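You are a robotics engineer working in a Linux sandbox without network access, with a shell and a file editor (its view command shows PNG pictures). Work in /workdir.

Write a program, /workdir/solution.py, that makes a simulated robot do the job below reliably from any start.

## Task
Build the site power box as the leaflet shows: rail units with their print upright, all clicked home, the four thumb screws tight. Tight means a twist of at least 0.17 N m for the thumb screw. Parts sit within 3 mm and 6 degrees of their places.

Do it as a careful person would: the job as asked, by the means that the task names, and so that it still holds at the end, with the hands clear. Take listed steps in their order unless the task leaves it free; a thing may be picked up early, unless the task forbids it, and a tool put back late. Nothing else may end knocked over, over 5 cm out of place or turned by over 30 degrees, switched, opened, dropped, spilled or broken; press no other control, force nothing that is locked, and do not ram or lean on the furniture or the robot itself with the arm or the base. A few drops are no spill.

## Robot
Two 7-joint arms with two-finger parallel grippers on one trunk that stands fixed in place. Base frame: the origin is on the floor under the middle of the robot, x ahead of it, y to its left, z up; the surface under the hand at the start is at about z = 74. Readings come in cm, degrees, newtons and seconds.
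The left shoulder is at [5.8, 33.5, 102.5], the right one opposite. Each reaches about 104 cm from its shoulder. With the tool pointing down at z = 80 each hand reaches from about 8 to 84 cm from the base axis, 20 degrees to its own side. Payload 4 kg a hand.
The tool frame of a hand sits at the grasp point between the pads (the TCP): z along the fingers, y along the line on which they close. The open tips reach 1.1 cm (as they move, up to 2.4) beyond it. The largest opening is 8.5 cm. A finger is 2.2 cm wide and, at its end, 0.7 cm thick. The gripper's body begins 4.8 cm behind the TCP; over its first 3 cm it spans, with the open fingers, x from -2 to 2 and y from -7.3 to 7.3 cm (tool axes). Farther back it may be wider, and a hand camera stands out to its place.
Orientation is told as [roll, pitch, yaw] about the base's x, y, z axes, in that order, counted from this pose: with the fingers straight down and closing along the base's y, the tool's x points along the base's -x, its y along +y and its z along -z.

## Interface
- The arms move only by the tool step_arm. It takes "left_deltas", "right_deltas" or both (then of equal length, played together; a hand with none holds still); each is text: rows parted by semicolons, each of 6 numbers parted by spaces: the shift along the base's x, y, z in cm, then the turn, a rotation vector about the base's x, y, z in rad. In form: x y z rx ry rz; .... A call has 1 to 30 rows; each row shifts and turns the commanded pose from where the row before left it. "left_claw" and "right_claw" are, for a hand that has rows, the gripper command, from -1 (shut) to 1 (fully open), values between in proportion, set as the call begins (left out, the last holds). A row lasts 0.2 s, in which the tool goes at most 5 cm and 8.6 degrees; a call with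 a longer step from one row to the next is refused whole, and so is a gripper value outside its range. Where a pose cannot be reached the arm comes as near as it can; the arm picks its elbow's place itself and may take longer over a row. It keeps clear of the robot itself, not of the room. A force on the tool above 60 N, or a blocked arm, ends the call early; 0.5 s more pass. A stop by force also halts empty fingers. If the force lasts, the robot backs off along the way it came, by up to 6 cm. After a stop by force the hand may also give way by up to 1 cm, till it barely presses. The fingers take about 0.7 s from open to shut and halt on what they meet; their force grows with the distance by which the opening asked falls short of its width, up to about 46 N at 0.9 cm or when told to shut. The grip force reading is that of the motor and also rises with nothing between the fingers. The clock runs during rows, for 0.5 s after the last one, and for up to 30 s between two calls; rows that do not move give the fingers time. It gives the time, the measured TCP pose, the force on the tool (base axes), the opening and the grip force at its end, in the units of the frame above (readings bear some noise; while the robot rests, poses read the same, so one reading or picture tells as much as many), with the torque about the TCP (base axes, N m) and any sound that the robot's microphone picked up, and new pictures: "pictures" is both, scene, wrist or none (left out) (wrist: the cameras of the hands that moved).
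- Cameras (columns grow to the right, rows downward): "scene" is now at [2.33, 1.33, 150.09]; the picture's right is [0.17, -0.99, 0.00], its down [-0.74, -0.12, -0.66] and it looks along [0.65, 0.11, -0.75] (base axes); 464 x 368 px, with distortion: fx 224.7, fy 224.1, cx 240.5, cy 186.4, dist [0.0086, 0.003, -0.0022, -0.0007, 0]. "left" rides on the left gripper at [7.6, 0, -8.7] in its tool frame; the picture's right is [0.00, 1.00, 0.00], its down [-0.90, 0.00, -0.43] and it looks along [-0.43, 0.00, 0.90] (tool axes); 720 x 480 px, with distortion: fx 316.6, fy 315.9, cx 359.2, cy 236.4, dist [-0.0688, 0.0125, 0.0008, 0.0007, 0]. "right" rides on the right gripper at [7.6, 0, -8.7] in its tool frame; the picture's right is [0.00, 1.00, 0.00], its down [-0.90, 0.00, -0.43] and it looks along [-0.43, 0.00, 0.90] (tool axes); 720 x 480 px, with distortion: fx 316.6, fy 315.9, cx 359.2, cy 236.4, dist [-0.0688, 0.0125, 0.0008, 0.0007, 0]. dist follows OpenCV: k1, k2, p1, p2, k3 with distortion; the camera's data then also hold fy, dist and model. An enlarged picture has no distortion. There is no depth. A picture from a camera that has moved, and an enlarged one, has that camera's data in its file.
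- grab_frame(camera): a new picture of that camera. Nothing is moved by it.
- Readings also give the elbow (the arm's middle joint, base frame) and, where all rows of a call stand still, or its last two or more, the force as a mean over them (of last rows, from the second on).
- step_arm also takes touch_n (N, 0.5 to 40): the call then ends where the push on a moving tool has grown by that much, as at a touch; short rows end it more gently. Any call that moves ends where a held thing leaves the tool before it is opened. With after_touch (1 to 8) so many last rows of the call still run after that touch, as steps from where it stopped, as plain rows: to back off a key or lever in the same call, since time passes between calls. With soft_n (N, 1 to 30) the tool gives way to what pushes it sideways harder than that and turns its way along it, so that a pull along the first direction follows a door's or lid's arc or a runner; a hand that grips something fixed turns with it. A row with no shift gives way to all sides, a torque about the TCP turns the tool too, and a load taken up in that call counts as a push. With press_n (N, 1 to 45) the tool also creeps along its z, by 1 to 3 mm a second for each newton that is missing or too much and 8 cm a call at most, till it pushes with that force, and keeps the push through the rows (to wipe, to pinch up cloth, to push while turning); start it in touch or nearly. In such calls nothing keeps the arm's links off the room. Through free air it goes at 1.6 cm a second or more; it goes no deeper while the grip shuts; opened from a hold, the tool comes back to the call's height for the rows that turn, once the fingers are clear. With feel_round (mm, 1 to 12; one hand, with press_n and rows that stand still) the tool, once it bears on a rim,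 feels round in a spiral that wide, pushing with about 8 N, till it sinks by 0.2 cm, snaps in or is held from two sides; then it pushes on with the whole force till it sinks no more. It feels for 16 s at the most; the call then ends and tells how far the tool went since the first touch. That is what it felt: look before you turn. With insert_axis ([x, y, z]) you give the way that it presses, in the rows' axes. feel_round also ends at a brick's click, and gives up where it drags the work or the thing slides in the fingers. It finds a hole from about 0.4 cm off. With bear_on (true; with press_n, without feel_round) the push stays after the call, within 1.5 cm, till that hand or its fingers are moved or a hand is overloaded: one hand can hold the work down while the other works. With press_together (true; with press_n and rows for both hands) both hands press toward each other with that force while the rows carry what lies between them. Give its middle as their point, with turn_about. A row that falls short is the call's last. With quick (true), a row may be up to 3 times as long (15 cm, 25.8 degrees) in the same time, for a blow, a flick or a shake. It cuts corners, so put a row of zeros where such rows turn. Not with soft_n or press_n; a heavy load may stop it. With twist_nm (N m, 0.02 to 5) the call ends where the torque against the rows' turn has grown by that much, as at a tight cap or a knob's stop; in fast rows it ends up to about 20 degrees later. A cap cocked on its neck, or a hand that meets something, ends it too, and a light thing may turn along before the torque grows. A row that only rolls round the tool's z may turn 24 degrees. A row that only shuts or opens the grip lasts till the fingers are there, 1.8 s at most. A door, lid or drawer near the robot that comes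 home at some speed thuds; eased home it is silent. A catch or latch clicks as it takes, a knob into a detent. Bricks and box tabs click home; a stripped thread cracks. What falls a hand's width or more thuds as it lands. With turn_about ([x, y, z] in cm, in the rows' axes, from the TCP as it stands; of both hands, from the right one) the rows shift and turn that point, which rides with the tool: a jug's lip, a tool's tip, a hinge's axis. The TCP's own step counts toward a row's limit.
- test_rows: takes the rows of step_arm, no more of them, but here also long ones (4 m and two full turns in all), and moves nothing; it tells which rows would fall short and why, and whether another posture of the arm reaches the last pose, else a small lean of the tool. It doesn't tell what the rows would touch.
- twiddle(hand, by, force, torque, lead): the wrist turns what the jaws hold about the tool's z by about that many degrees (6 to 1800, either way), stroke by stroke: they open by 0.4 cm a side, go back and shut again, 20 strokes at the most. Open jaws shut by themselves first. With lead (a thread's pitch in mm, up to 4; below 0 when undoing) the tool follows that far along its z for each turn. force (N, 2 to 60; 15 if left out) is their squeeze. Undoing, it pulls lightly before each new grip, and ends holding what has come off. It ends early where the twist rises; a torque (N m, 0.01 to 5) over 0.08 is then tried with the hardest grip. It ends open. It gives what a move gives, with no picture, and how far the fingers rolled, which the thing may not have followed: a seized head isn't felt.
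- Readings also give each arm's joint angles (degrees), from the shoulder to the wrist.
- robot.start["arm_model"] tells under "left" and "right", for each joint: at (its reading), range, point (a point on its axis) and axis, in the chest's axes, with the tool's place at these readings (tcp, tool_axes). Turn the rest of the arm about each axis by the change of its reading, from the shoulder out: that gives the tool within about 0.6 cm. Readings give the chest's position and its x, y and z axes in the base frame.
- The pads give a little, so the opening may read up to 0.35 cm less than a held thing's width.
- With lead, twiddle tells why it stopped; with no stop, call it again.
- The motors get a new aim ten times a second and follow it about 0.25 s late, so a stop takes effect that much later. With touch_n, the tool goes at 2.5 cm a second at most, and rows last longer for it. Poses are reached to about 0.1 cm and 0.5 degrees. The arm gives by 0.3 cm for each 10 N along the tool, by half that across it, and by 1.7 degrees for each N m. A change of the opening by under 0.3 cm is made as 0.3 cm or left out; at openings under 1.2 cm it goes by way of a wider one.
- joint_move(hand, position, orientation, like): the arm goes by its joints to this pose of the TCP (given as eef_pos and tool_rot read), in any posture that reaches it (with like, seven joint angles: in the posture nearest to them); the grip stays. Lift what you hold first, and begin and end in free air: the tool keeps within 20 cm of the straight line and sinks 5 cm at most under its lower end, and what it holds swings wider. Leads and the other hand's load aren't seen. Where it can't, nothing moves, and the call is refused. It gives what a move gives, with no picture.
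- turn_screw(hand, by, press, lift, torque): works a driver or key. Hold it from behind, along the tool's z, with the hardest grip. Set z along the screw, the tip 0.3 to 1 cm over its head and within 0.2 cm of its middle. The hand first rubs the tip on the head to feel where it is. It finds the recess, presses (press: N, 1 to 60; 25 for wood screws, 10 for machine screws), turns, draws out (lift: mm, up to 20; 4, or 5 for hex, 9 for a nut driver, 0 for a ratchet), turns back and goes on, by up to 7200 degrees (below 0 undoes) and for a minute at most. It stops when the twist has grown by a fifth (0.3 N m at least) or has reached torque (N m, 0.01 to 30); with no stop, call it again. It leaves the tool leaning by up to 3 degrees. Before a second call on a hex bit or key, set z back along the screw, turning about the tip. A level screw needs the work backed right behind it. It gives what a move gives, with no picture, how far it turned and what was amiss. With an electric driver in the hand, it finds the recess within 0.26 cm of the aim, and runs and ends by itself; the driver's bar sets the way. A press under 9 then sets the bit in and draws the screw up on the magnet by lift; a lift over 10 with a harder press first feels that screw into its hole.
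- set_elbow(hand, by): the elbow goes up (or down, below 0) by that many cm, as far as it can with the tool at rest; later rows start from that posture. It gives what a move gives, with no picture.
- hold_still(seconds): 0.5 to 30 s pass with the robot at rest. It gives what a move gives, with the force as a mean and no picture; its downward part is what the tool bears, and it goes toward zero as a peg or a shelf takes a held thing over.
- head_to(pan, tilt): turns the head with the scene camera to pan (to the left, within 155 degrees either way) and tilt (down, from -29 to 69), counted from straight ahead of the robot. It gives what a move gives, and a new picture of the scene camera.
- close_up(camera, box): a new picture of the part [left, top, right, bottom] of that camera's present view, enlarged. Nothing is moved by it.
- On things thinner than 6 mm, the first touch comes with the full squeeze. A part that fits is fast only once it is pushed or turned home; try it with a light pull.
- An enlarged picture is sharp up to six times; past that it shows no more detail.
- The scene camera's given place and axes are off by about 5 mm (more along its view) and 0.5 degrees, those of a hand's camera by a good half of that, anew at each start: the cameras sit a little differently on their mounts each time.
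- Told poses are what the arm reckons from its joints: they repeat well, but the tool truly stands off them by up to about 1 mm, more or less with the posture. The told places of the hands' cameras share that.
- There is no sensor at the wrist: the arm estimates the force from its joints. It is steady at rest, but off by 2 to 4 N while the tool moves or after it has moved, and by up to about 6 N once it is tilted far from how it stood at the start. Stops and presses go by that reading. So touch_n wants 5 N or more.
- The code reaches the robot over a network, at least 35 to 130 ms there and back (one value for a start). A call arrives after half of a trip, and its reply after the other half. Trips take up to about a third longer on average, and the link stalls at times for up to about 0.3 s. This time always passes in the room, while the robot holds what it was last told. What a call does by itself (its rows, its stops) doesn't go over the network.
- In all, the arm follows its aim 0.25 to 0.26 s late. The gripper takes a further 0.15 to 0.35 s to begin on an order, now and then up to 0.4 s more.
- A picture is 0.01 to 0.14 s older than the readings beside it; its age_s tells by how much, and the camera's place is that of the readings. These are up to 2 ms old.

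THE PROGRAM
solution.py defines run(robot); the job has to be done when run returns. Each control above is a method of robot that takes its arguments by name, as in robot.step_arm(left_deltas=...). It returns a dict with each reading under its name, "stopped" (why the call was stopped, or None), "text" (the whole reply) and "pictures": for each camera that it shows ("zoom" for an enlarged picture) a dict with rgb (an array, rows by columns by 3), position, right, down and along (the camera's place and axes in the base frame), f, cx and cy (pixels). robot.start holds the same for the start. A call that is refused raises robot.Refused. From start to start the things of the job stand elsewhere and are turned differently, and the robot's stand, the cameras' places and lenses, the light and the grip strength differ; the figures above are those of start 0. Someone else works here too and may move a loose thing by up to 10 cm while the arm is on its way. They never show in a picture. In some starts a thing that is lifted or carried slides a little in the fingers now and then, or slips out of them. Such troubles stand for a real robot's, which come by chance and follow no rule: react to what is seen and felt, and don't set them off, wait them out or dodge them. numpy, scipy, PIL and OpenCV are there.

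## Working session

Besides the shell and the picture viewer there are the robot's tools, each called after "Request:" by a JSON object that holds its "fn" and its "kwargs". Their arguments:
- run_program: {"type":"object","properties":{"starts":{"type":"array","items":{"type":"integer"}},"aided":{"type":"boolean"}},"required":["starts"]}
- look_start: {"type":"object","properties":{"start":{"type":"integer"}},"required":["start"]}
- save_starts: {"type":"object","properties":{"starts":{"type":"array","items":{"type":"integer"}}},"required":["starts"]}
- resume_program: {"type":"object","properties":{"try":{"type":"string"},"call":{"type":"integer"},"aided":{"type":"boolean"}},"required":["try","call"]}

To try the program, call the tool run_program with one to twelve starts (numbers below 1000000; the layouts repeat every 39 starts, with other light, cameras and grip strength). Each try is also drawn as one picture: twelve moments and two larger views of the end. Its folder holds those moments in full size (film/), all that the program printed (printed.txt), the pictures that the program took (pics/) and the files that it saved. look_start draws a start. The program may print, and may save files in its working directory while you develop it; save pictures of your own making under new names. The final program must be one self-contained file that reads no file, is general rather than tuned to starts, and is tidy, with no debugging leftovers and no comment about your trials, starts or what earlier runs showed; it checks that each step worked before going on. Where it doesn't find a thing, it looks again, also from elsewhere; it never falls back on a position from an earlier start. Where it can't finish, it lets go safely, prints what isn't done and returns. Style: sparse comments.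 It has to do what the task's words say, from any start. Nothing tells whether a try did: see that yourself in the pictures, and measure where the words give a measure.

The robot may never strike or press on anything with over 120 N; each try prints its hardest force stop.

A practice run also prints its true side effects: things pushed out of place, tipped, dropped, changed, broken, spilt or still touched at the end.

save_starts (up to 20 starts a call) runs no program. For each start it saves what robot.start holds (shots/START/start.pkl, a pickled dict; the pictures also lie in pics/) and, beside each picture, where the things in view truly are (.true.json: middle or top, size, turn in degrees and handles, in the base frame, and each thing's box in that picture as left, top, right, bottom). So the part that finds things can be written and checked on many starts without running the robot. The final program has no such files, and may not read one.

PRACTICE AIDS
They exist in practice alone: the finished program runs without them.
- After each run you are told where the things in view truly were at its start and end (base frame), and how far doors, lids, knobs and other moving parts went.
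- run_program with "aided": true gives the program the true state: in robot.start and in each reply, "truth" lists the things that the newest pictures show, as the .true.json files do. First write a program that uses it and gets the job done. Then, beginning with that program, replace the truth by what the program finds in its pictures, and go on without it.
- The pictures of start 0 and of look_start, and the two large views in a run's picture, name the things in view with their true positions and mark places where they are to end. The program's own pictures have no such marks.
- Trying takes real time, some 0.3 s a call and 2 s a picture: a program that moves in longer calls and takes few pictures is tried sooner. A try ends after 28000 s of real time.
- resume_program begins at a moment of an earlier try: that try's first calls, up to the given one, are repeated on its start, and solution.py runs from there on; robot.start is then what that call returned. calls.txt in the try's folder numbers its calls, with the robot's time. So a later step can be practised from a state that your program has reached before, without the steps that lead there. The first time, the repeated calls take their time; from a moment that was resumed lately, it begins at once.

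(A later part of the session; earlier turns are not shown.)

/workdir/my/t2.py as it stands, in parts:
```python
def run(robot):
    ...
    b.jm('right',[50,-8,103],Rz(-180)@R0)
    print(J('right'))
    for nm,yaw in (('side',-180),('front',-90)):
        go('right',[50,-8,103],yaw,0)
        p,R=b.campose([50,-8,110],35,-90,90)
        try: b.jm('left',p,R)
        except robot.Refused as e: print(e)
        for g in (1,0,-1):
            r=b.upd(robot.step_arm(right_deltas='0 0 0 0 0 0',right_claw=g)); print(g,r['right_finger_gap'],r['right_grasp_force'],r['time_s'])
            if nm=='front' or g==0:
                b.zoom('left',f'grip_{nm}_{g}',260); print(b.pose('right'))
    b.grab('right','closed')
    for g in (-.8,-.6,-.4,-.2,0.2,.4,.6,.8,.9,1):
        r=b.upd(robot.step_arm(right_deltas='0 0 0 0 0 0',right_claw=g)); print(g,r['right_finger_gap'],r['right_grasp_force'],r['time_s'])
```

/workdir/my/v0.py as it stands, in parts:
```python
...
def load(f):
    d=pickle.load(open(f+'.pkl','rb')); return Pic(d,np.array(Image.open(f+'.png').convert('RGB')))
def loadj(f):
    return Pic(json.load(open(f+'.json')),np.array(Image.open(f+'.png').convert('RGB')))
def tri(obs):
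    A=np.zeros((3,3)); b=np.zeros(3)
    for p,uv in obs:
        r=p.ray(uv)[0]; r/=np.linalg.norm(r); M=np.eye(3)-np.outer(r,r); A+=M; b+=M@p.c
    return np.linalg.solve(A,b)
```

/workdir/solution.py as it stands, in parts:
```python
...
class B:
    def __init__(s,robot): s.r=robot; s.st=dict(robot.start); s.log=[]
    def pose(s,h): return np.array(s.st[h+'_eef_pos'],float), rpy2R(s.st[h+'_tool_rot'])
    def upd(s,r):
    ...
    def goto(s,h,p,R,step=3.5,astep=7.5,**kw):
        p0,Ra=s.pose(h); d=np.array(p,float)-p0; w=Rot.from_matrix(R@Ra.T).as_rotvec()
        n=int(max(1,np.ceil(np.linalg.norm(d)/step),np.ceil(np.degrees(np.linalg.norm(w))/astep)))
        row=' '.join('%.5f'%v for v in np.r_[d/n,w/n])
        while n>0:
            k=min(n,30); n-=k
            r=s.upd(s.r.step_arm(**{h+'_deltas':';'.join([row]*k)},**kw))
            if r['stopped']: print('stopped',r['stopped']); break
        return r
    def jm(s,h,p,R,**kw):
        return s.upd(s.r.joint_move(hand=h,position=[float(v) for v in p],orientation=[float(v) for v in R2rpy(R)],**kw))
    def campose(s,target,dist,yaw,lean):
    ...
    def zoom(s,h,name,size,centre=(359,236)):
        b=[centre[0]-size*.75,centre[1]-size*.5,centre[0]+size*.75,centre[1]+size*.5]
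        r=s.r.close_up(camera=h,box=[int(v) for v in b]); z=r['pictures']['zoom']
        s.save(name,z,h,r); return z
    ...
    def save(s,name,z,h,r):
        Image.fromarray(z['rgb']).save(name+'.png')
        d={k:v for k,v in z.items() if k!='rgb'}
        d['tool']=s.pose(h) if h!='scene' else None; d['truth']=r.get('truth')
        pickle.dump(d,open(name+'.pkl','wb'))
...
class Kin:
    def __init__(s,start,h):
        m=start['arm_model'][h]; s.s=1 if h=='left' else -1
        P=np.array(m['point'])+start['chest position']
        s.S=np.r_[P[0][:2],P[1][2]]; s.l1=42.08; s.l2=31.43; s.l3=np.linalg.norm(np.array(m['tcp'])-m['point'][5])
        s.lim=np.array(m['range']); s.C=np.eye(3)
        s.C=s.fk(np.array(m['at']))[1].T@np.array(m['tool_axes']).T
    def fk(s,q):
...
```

View /workdir/my/m.png

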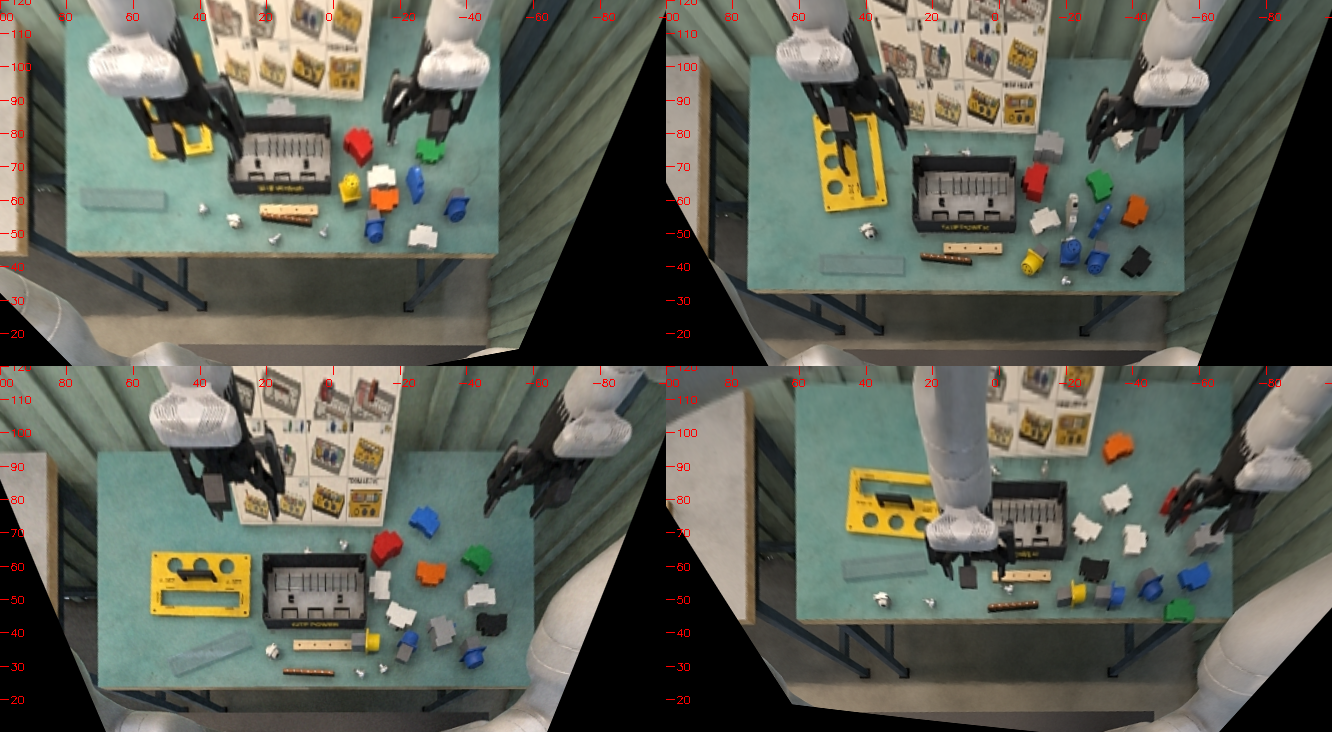

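```bash
cd /workdir && mkdir -p src
cat > src/00_head.py <<'E'
"""Builds the site power box. Lengths are in cm, angles in degrees, poses are 4x4 matrices."""
import itertools

import cv2
import numpy as np
from scipy.ndimage import gaussian_filter1d
from scipy.spatial import ConvexHull
from scipy.spatial.transform import Rotation

X, Y, Z = np.eye(3)
DOWN = np.diag([-1.0, 1.0, -1.0])
TABLE_Z = 74.0
HANDS = ("left", "right")


class Failed(Exception):
    """A step did not work; the caller may look again and retry."""


def turn(axis, degrees):
    a = np.radians(np.asarray(degrees, float))
    i, j = {"x": (1, 2), "y": (2, 0), "z": (0, 1)}[axis]
    m = np.zeros(a.shape + (3, 3))
    m[..., 3 - i - j, 3 - i - j] = 1
    m[..., i, i] = m[..., j, j] = np.cos(a)
    m[..., j, i] = np.sin(a)
    m[..., i, j] = -np.sin(a)
    return m


def pose(position=(0, 0, 0), rotation=np.eye(3)):
    position, rotation = np.asarray(position, float), np.asarray(rotation, float)
    m = np.zeros(np.broadcast_shapes(position.shape[:-1], rotation.shape[:-2]) + (4, 4))
    m[..., :3, :3], m[..., :3, 3], m[..., 3, 3] = rotation, position, 1
    return m


def inv(m):
    return np.linalg.inv(m)


def apply(m, points):
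    return np.asarray(points, float) @ np.swapaxes(m[..., :3, :3], -1, -2) + (m[..., None, :3, 3] if m.ndim > 2 else m[:3, 3])


def shifted(m, by):
    return pose(by) @ m


def unit(v):
    return v / (np.linalg.norm(v, axis=-1, keepdims=True) + 1e-12)


def rotvec(rotation):
    return Rotation.from_matrix(rotation).as_rotvec()


def spin(vector):
    return Rotation.from_rotvec(vector).as_matrix()


def angle(a, b):
    return np.degrees(np.linalg.norm(rotvec(a[:3, :3] @ b[:3, :3].T)))


def distance(a, b):
    return np.linalg.norm(a[..., :3, 3] - b[..., :3, 3], axis=-1)


def heading(m):
    return np.degrees(np.arctan2(m[1, 0], m[0, 0]))
E
cat > src/40_arm.py <<'E'


# ---------------------------------------------------------------- arms

class Kinematics:
    UPPER, FORE = 42.08, 31.43
    SWIVELS = np.arange(-45.0, 61.0, 15.0)

    def __init__(self, start, hand):
        model = start["arm_model"][hand]
        points = np.array(model["point"]) + start["chest position"]
        self.side = 1 if hand == "left" else -1
        self.signs = np.array([-self.side, 1, self.side, 1, self.side, 1, self.side])
        self.shoulder = np.r_[points[0, :2], points[1, 2]]
        self.hand = np.linalg.norm(np.subtract(model["tcp"], model["point"][5]))
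        self.limits = np.array(model["range"])
        self.flange = np.eye(3)
        self.flange = self.chain(model["at"])[0][:3, :3].T @ np.array(model["tool_axes"]).T

    def chain(self, joints):
        """Tool pose, and each joint's axis and place."""
        frame, place, axes, places = np.eye(3), self.shoulder, [], []
        for k, length in enumerate((0, 0, self.UPPER, 0, self.FORE, 0, self.hand)):
            axes.append(self.signs[k] * frame[:, 1 if k % 2 else 2])
            places.append(place)
            frame = frame @ turn("y" if k % 2 else "z", self.signs[k] * joints[k])
            place = place + length * frame[:, 2]
        return pose(place, frame @ self.flange), np.array(axes), np.array(places)

    def margin(self, joints):
        return np.minimum(joints - self.limits[:, 0], self.limits[:, 1] - joints)

    def solve(self, tools):
        """Best elbow-up posture for each tool pose, and its strain (inf when out of reach)."""
        tools = np.asarray(tools)
        reach = (tools[..., :3, 3] - self.hand * tools[..., :3, 2] - self.shoulder)[..., None, :]
        span = np.linalg.norm(reach, axis=-1, keepdims=True)
        out = reach / span
        along = (self.UPPER ** 2 - self.FORE ** 2 + span ** 2) / (2 * span)
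        aside = unit(np.cross(Z, out))
        swivel = np.radians(self.SWIVELS)[:, None]
        bend = np.cos(swivel) * np.cross(out, aside) + self.side * np.sin(swivel) * aside
        elbow = along * out + np.sqrt(np.maximum(self.UPPER ** 2 - along ** 2, 0)) * bend

        def polar(v):
            return np.degrees(np.arctan2(v[..., 1], v[..., 0])), np.degrees(np.arccos(np.clip(unit(v)[..., 2], -1, 1)))

        j1, j2 = polar(elbow)
        frame = turn("z", j1) @ turn("y", j2)
        j3, j4 = polar(np.einsum("...ji,...j->...i", frame, reach - elbow))
        wrist = np.swapaxes(frame @ turn("z", j3) @ turn("y", j4), -1, -2) @ tools[..., None, :3, :3] @ self.flange.T
        j5, j6 = polar(wrist[..., 2])
        j7 = np.degrees(np.arctan2(wrist[..., 2, 1], -wrist[..., 2, 0]))
        joints = np.stack([j1, j2, j3, j4, j5, j6, j7], -1) * self.signs
        margin = self.margin(joints)[..., [0, 1, 2, 4, 5, 6]].min(-1)
        slack = self.UPPER + self.FORE - span[..., 0]
        strain = (((self.SWIVELS - 7) / 45) ** 2 + (np.maximum(25 - margin, 0) / 12) ** 2
                  + (np.maximum(25 - j6, 0) / 12) ** 2 + (np.maximum(4 - slack, 0) / 2) ** 2)
        strain[(margin < 5) | (slack < 0.8) | (j4 > 138) | (j6 < 8)] = np.inf
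        best = strain.argmin(-1)[..., None]
        return np.take_along_axis(joints, best[..., None], -2)[..., 0, :], np.take_along_axis(strain, best, -1)[..., 0]

    def strain(self, tools):
        return self.solve(tools)[1]

    def follow(self, joints, path):
        """Posture after following the path with least joint motion, or None if a joint runs out."""
        joints = np.array(joints, float)
        for goal in path:
            for _ in range(3):
                tool, axes, places = self.chain(joints)
                jacobian = np.r_[np.cross(axes, tool[:3, 3] - places).T / 100, axes.T]
                error = np.r_[(goal[:3, 3] - tool[:3, 3]) / 100, rotvec(goal[:3, :3] @ tool[:3, :3].T)]
                joints += np.degrees(jacobian.T @ np.linalg.solve(jacobian @ jacobian.T + 1e-5 * np.eye(6), error))
            if self.margin(joints).min() < 1 or np.linalg.norm(error) > 0.01:
                return None
        return joints


def glide(a, b, extra_turns=0, step=4.8, turn_step=8.3):
    """Poses from a to b; the roll about the tool axis may go the long way round."""
    axis = np.cross(a[:3, 2], b[:3, 2])
    swing = unit(axis) * np.arctan2(np.linalg.norm(axis), a[:3, 2] @ b[:3, 2])
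    roll = heading((spin(swing) @ a[:3, :3]).T @ b[:3, :3]) + 360 * extra_turns
    n = int(max(1, np.ceil(distance(a, b) / step), np.ceil(np.hypot(np.degrees(np.linalg.norm(swing)), roll) / turn_step)))
    t = np.arange(1, n + 1)[:, None] / n
    return list(pose(a[:3, 3] + t * (b[:3, 3] - a[:3, 3]), spin(t * swing) @ a[:3, :3] @ turn("z", t[:, 0] * roll)))


class Arm:
    def __init__(self, robot, name, readings):
        self.robot, self.name, self.readings = robot, name, readings
        self.kin = Kinematics(robot.start, name)
        self.aim = self.tool
        self.mount = inv(self.tool) @ camera_pose(robot.start["pictures"][name])
        self.correction = np.eye(4)

    def reading(self, key):
        return np.array(self.readings[f"{self.name}_{key}"], float)

    @property
    def tool(self):
        return pose(self.reading("eef_pos"), Rotation.from_euler("xyz", self.reading("tool_rot"), degrees=True).as_matrix() @ DOWN)

    @property
    def gap(self):
        return float(self.reading("finger_gap"))

    def call(self, control, **arguments):
        reply = getattr(self.robot, control)(**arguments)
        self.readings.update(reply)
        return reply

    def run(self, path, opening=None, **options):
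        """Plays tool poses as rows; returns the last reply."""
        claw = {} if opening is None else {f"{self.name}_claw": float(np.clip(opening / 4.26 - 1, -1, 1))}
        for first in range(0, len(path), 30):
            rows = []
            for goal in path[first:first + 30]:
                row = np.r_[goal[:3, 3] - self.aim[:3, 3], rotvec(goal[:3, :3] @ self.aim[:3, :3].T)]
                rows.append(" ".join(f"{v:.5f}" for v in row))
                self.aim = goal
            reply = self.call("step_arm", **{f"{self.name}_deltas": ";".join(rows)}, **claw, **options)
            if reply["stopped"] or "press_n" in options or "soft_n" in options:
                self.aim = self.tool
            if reply["stopped"]:
                break
        return reply

    def line(self, goal, step=4.8, **options):
        return self.run(glide(self.aim, goal, step=step), **options)

    def grip(self, opening):
        self.run([self.aim], opening=opening)

    def swing(self, goal):
        joints, strain = self.kin.solve(goal)
        like = {"like": joints.round(1).tolist()} if np.isfinite(strain) else {}
        euler = Rotation.from_matrix(goal[:3, :3] @ DOWN).as_euler("xyz", degrees=True)
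        self.call("joint_move", hand=self.name, position=goal[:3, 3].tolist(), orientation=euler.tolist(), **like)
        self.aim = goal
E
cat > src/20_pic.py <<'E'


def camera_pose(picture):
    u, _, v = np.linalg.svd(np.c_[picture["right"], picture["down"], picture["along"]])
    return pose(picture["position"], u @ v)
E
cat > my/t4.py <<'E'
import time,pickle
from PIL import Image
def table_frame(pic):
    cam=camera_pose(pic)
    xs,ys=np.arange(0,141.),np.arange(-110,111.)
    P=np.stack(np.broadcast_arrays(xs[:,None],ys[None,:],TABLE_Z),-1).reshape(-1,3)
    q=apply(inv(cam),P); K=np.array([[pic['f'],0,pic['cx']],[0,pic['fy'],pic['cy']],[0,0,1.]])
    uv=cv2.projectPoints(q,np.zeros(3),np.zeros(3),K,np.array(pic['dist'],float))[0].reshape(len(xs),len(ys),2).astype(np.float32)
    im=cv2.remap(pic['rgb'],uv[...,0],uv[...,1],cv2.INTER_LINEAR).astype(np.float32)+5
    r,g,b=np.log(im).transpose(2,0,1)
    teal=((g-r>0.17)&(b-r>0.14)&(g-b>-0.1)).astype(np.float32)
    sc=cv2.boxFilter(teal,-1,(130,70),normalize=False,borderType=cv2.BORDER_CONSTANT)
    i,j=np.unravel_index(sc.argmax(),sc.shape)
    return xs[i]-0.5,ys[j]-0.5
def run(robot):
    w0=time.time()
    rd=dict(robot.start); A={h:Arm(robot,h,rd) for h in HANDS}
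    cx,cy=table_frame(robot.start['pictures']['scene']); print('table',cx,cy)
    def go(a,T):
        best=None
        for ex in (0,1,-1):
            path=glide(a.aim,T,ex); q=a.kin.follow(a.reading('joint angles'),path)
            if q is not None and (best is None or len(path)<len(best[0])): best=path,q
        t0=rd['time_s']
        if best is None: print('swing'); a.swing(T)
        else:
            r=a.run(best[0]); print('rows',len(best[0]),'dt %.1f'%(rd['time_s']-t0),r['stopped'],'dq',np.round(a.reading('joint angles')-best[1]),np.round(a.reading('joint angles')),'err %.2f %.2f'%(distance(a.tool,T),angle(a.tool,T)))
    def look(a,c,yaw):
        R=turn('z',yaw)@turn('y',25.5)@DOWN
        for back in range(0,30):
            T=pose(np.array(c)-[back,0,0]-R@a.mount[:3,3],R)
            if a.kin.strain(T)<3: break
        go(a,T); r=robot.close_up(camera=a.name,box=[150,10,570,290])
        if 'truth' in r: pickle.dump(r['truth'],open('truth%d.pkl'%len(shots),'wb'))
        shots.append(1)
    shots=[]
    for a in A.values(): a.line(pose([a.aim[0,3],a.aim[1,3],109],DOWN))
    L,R=A['left'],A['right']
    go(L,pose([40,45,109],turn('z',180)@DOWN))
    for x,y in [(-28,-44),(-2,-44),(-2,-17),(-28,-17)]: look(R,[cx+x,cy+y,120],180)
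    go(R,pose([35,-45,109],turn('z',180)@DOWN))
    for x,y in [(-28,42),(-2,42),(-2,12),(-28,12)]: look(L,[cx+x,cy+y,120],180)
    go(L,pose([35,45,109],turn('z',180)@DOWN))
    robot.grab_frame(camera='scene')
    print('real',time.time()-w0,w0)
E
cat src/00_head.py src/20_pic.py src/40_arm.py my/t4.py > solution.py
python3 - <<'E'
import pickle,solution as S
print([S.table_frame(pickle.load(open(f'shots/{s}/start.pkl','rb'))['pictures']['scene']) for s in range(39)].__repr__().replace('np.float64',''))
E
```

```text
[((79.5), (14.5)), ((68.5), (4.5)), ((62.5), (-7.5)), ((68.5), (8.5)), ((74.5), (14.5)), ((72.5), (10.5)), ((74.5), (-1.5)), ((62.5), (-2.5)), ((64.5), (15.5)), ((69.5), (9.5)), ((64.5), (0.5)), ((69.5), (-4.5)), ((71.5), (-6.5)), ((67.5), (9.5)), ((60.5), (4.5)), ((63.5), (9.5)), ((65.5), (-2.5)), ((74.5), (-0.5)), ((62.5), (-3.5)), ((58.5), (4.5)), ((73.5), (9.5)), ((59.5), (-5.5)), ((65.5), (-7.5)), ((75.5), (8.5)), ((63.5), (-0.5)), ((63.5), (-6.5)), ((65.5), (4.5)), ((64.5), (-0.5)), ((53.5), (13.5)), ((59.5), (5.5)), ((73.5), (-5.5)), ((74.5), (8.5)), ((63.5), (15.5)), ((79.5), (-22.5)), ((62.5), (-0.5)), ((74.5), (-1.5)), ((69.5), (-0.5)), ((78.5), (10.5)), ((79.5), (-4.5))]
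```

```bash
cd /workdir && python3 - <<'E'
import re
s=open('my/t4.py').read()
s=s.replace("""    teal=((g-r>0.17)&(b-r>0.14)&(g-b>-0.1)).astype(np.float32)
""","""    c=np.stack([g-r,b-r],-1); mid=c[35:95,60:170].reshape(-1,2); mid=mid[(mid[:,0]>0.12)&(mid[:,0]>mid[:,1]-0.15)]
    ref=np.median(mid[mid[:,1]>np.median(mid[:,1])],0)
    teal=np.exp(-(np.linalg.norm(c-ref,axis=-1)/0.15)**4).astype(np.float32)
    dbg.append(teal)
""").replace("def table_frame","dbg=[]\ndef table_frame")
open('my/t4.py','w').write(s)
E
cat src/00_head.py src/20_pic.py src/40_arm.py my/t4.py > solution.py
python3 - <<'E'
import pickle,solution as S,numpy as np
from PIL import Image
print([tuple(map(float,S.table_frame(pickle.load(open(f'shots/{s}/start.pkl','rb'))['pictures']['scene']))) for s in range(39)])
d=[x[::-1,::-1] for x in S.dbg]+[S.dbg[0]*0]*3
Image.fromarray((np.vstack([np.hstack(d[i*6:i*6+6]) for i in range(7)])*255).astype('uint8')).save('my/m.png')
E
```

```text
[(79.5, 15.5), (69.5, 5.5), (64.5, -6.5), (69.5, 9.5), (74.5, 14.5), (73.5, 9.5), (74.5, -0.5), (62.5, -2.5), (64.5, 15.5), (69.5, 9.5), (64.5, 0.5), (69.5, -4.5), (73.5, -4.5), (67.5, 10.5), (59.5, 4.5), (63.5, 9.5), (64.5, 14.5), (74.5, 0.5), (69.5, 4.5), (59.5, 5.5), (74.5, 10.5), (59.5, -5.5), (65.5, -6.5), (75.5, 9.5), (63.5, -0.5), (64.5, 4.5), (65.5, 5.5), (64.5, -1.5), (59.5, 15.5), (59.5, 6.5), (73.5, -4.5), (75.5, 9.5), (64.5, 15.5), (70.5, 10.5), (63.5, 0.5), (75.5, 0.5), (69.5, 0.5), (79.5, 9.5), (79.5, -3.5)]
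```

View /workdir/my/m.png

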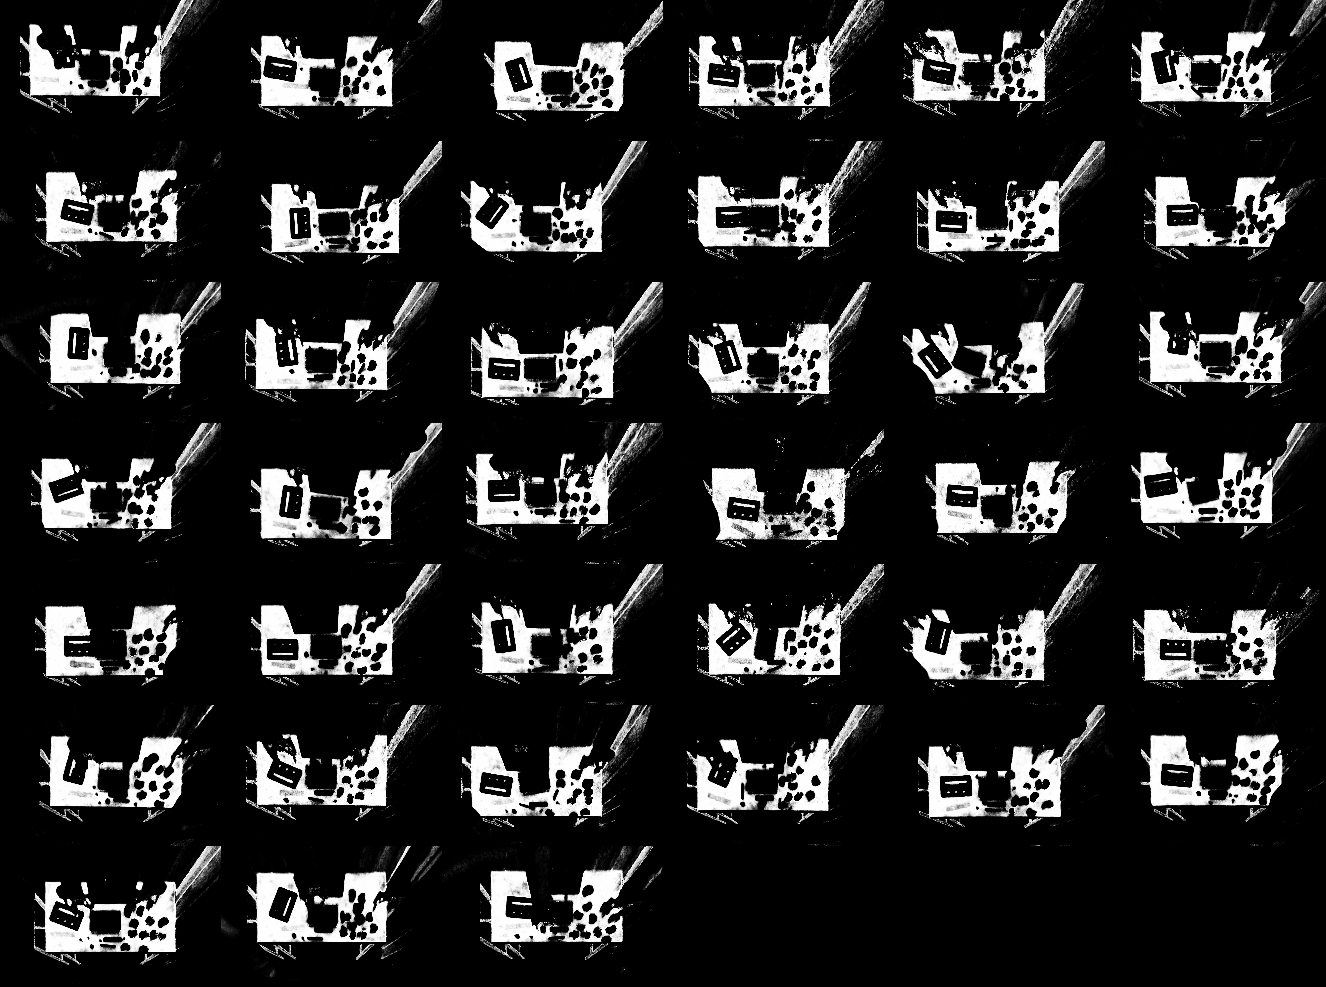

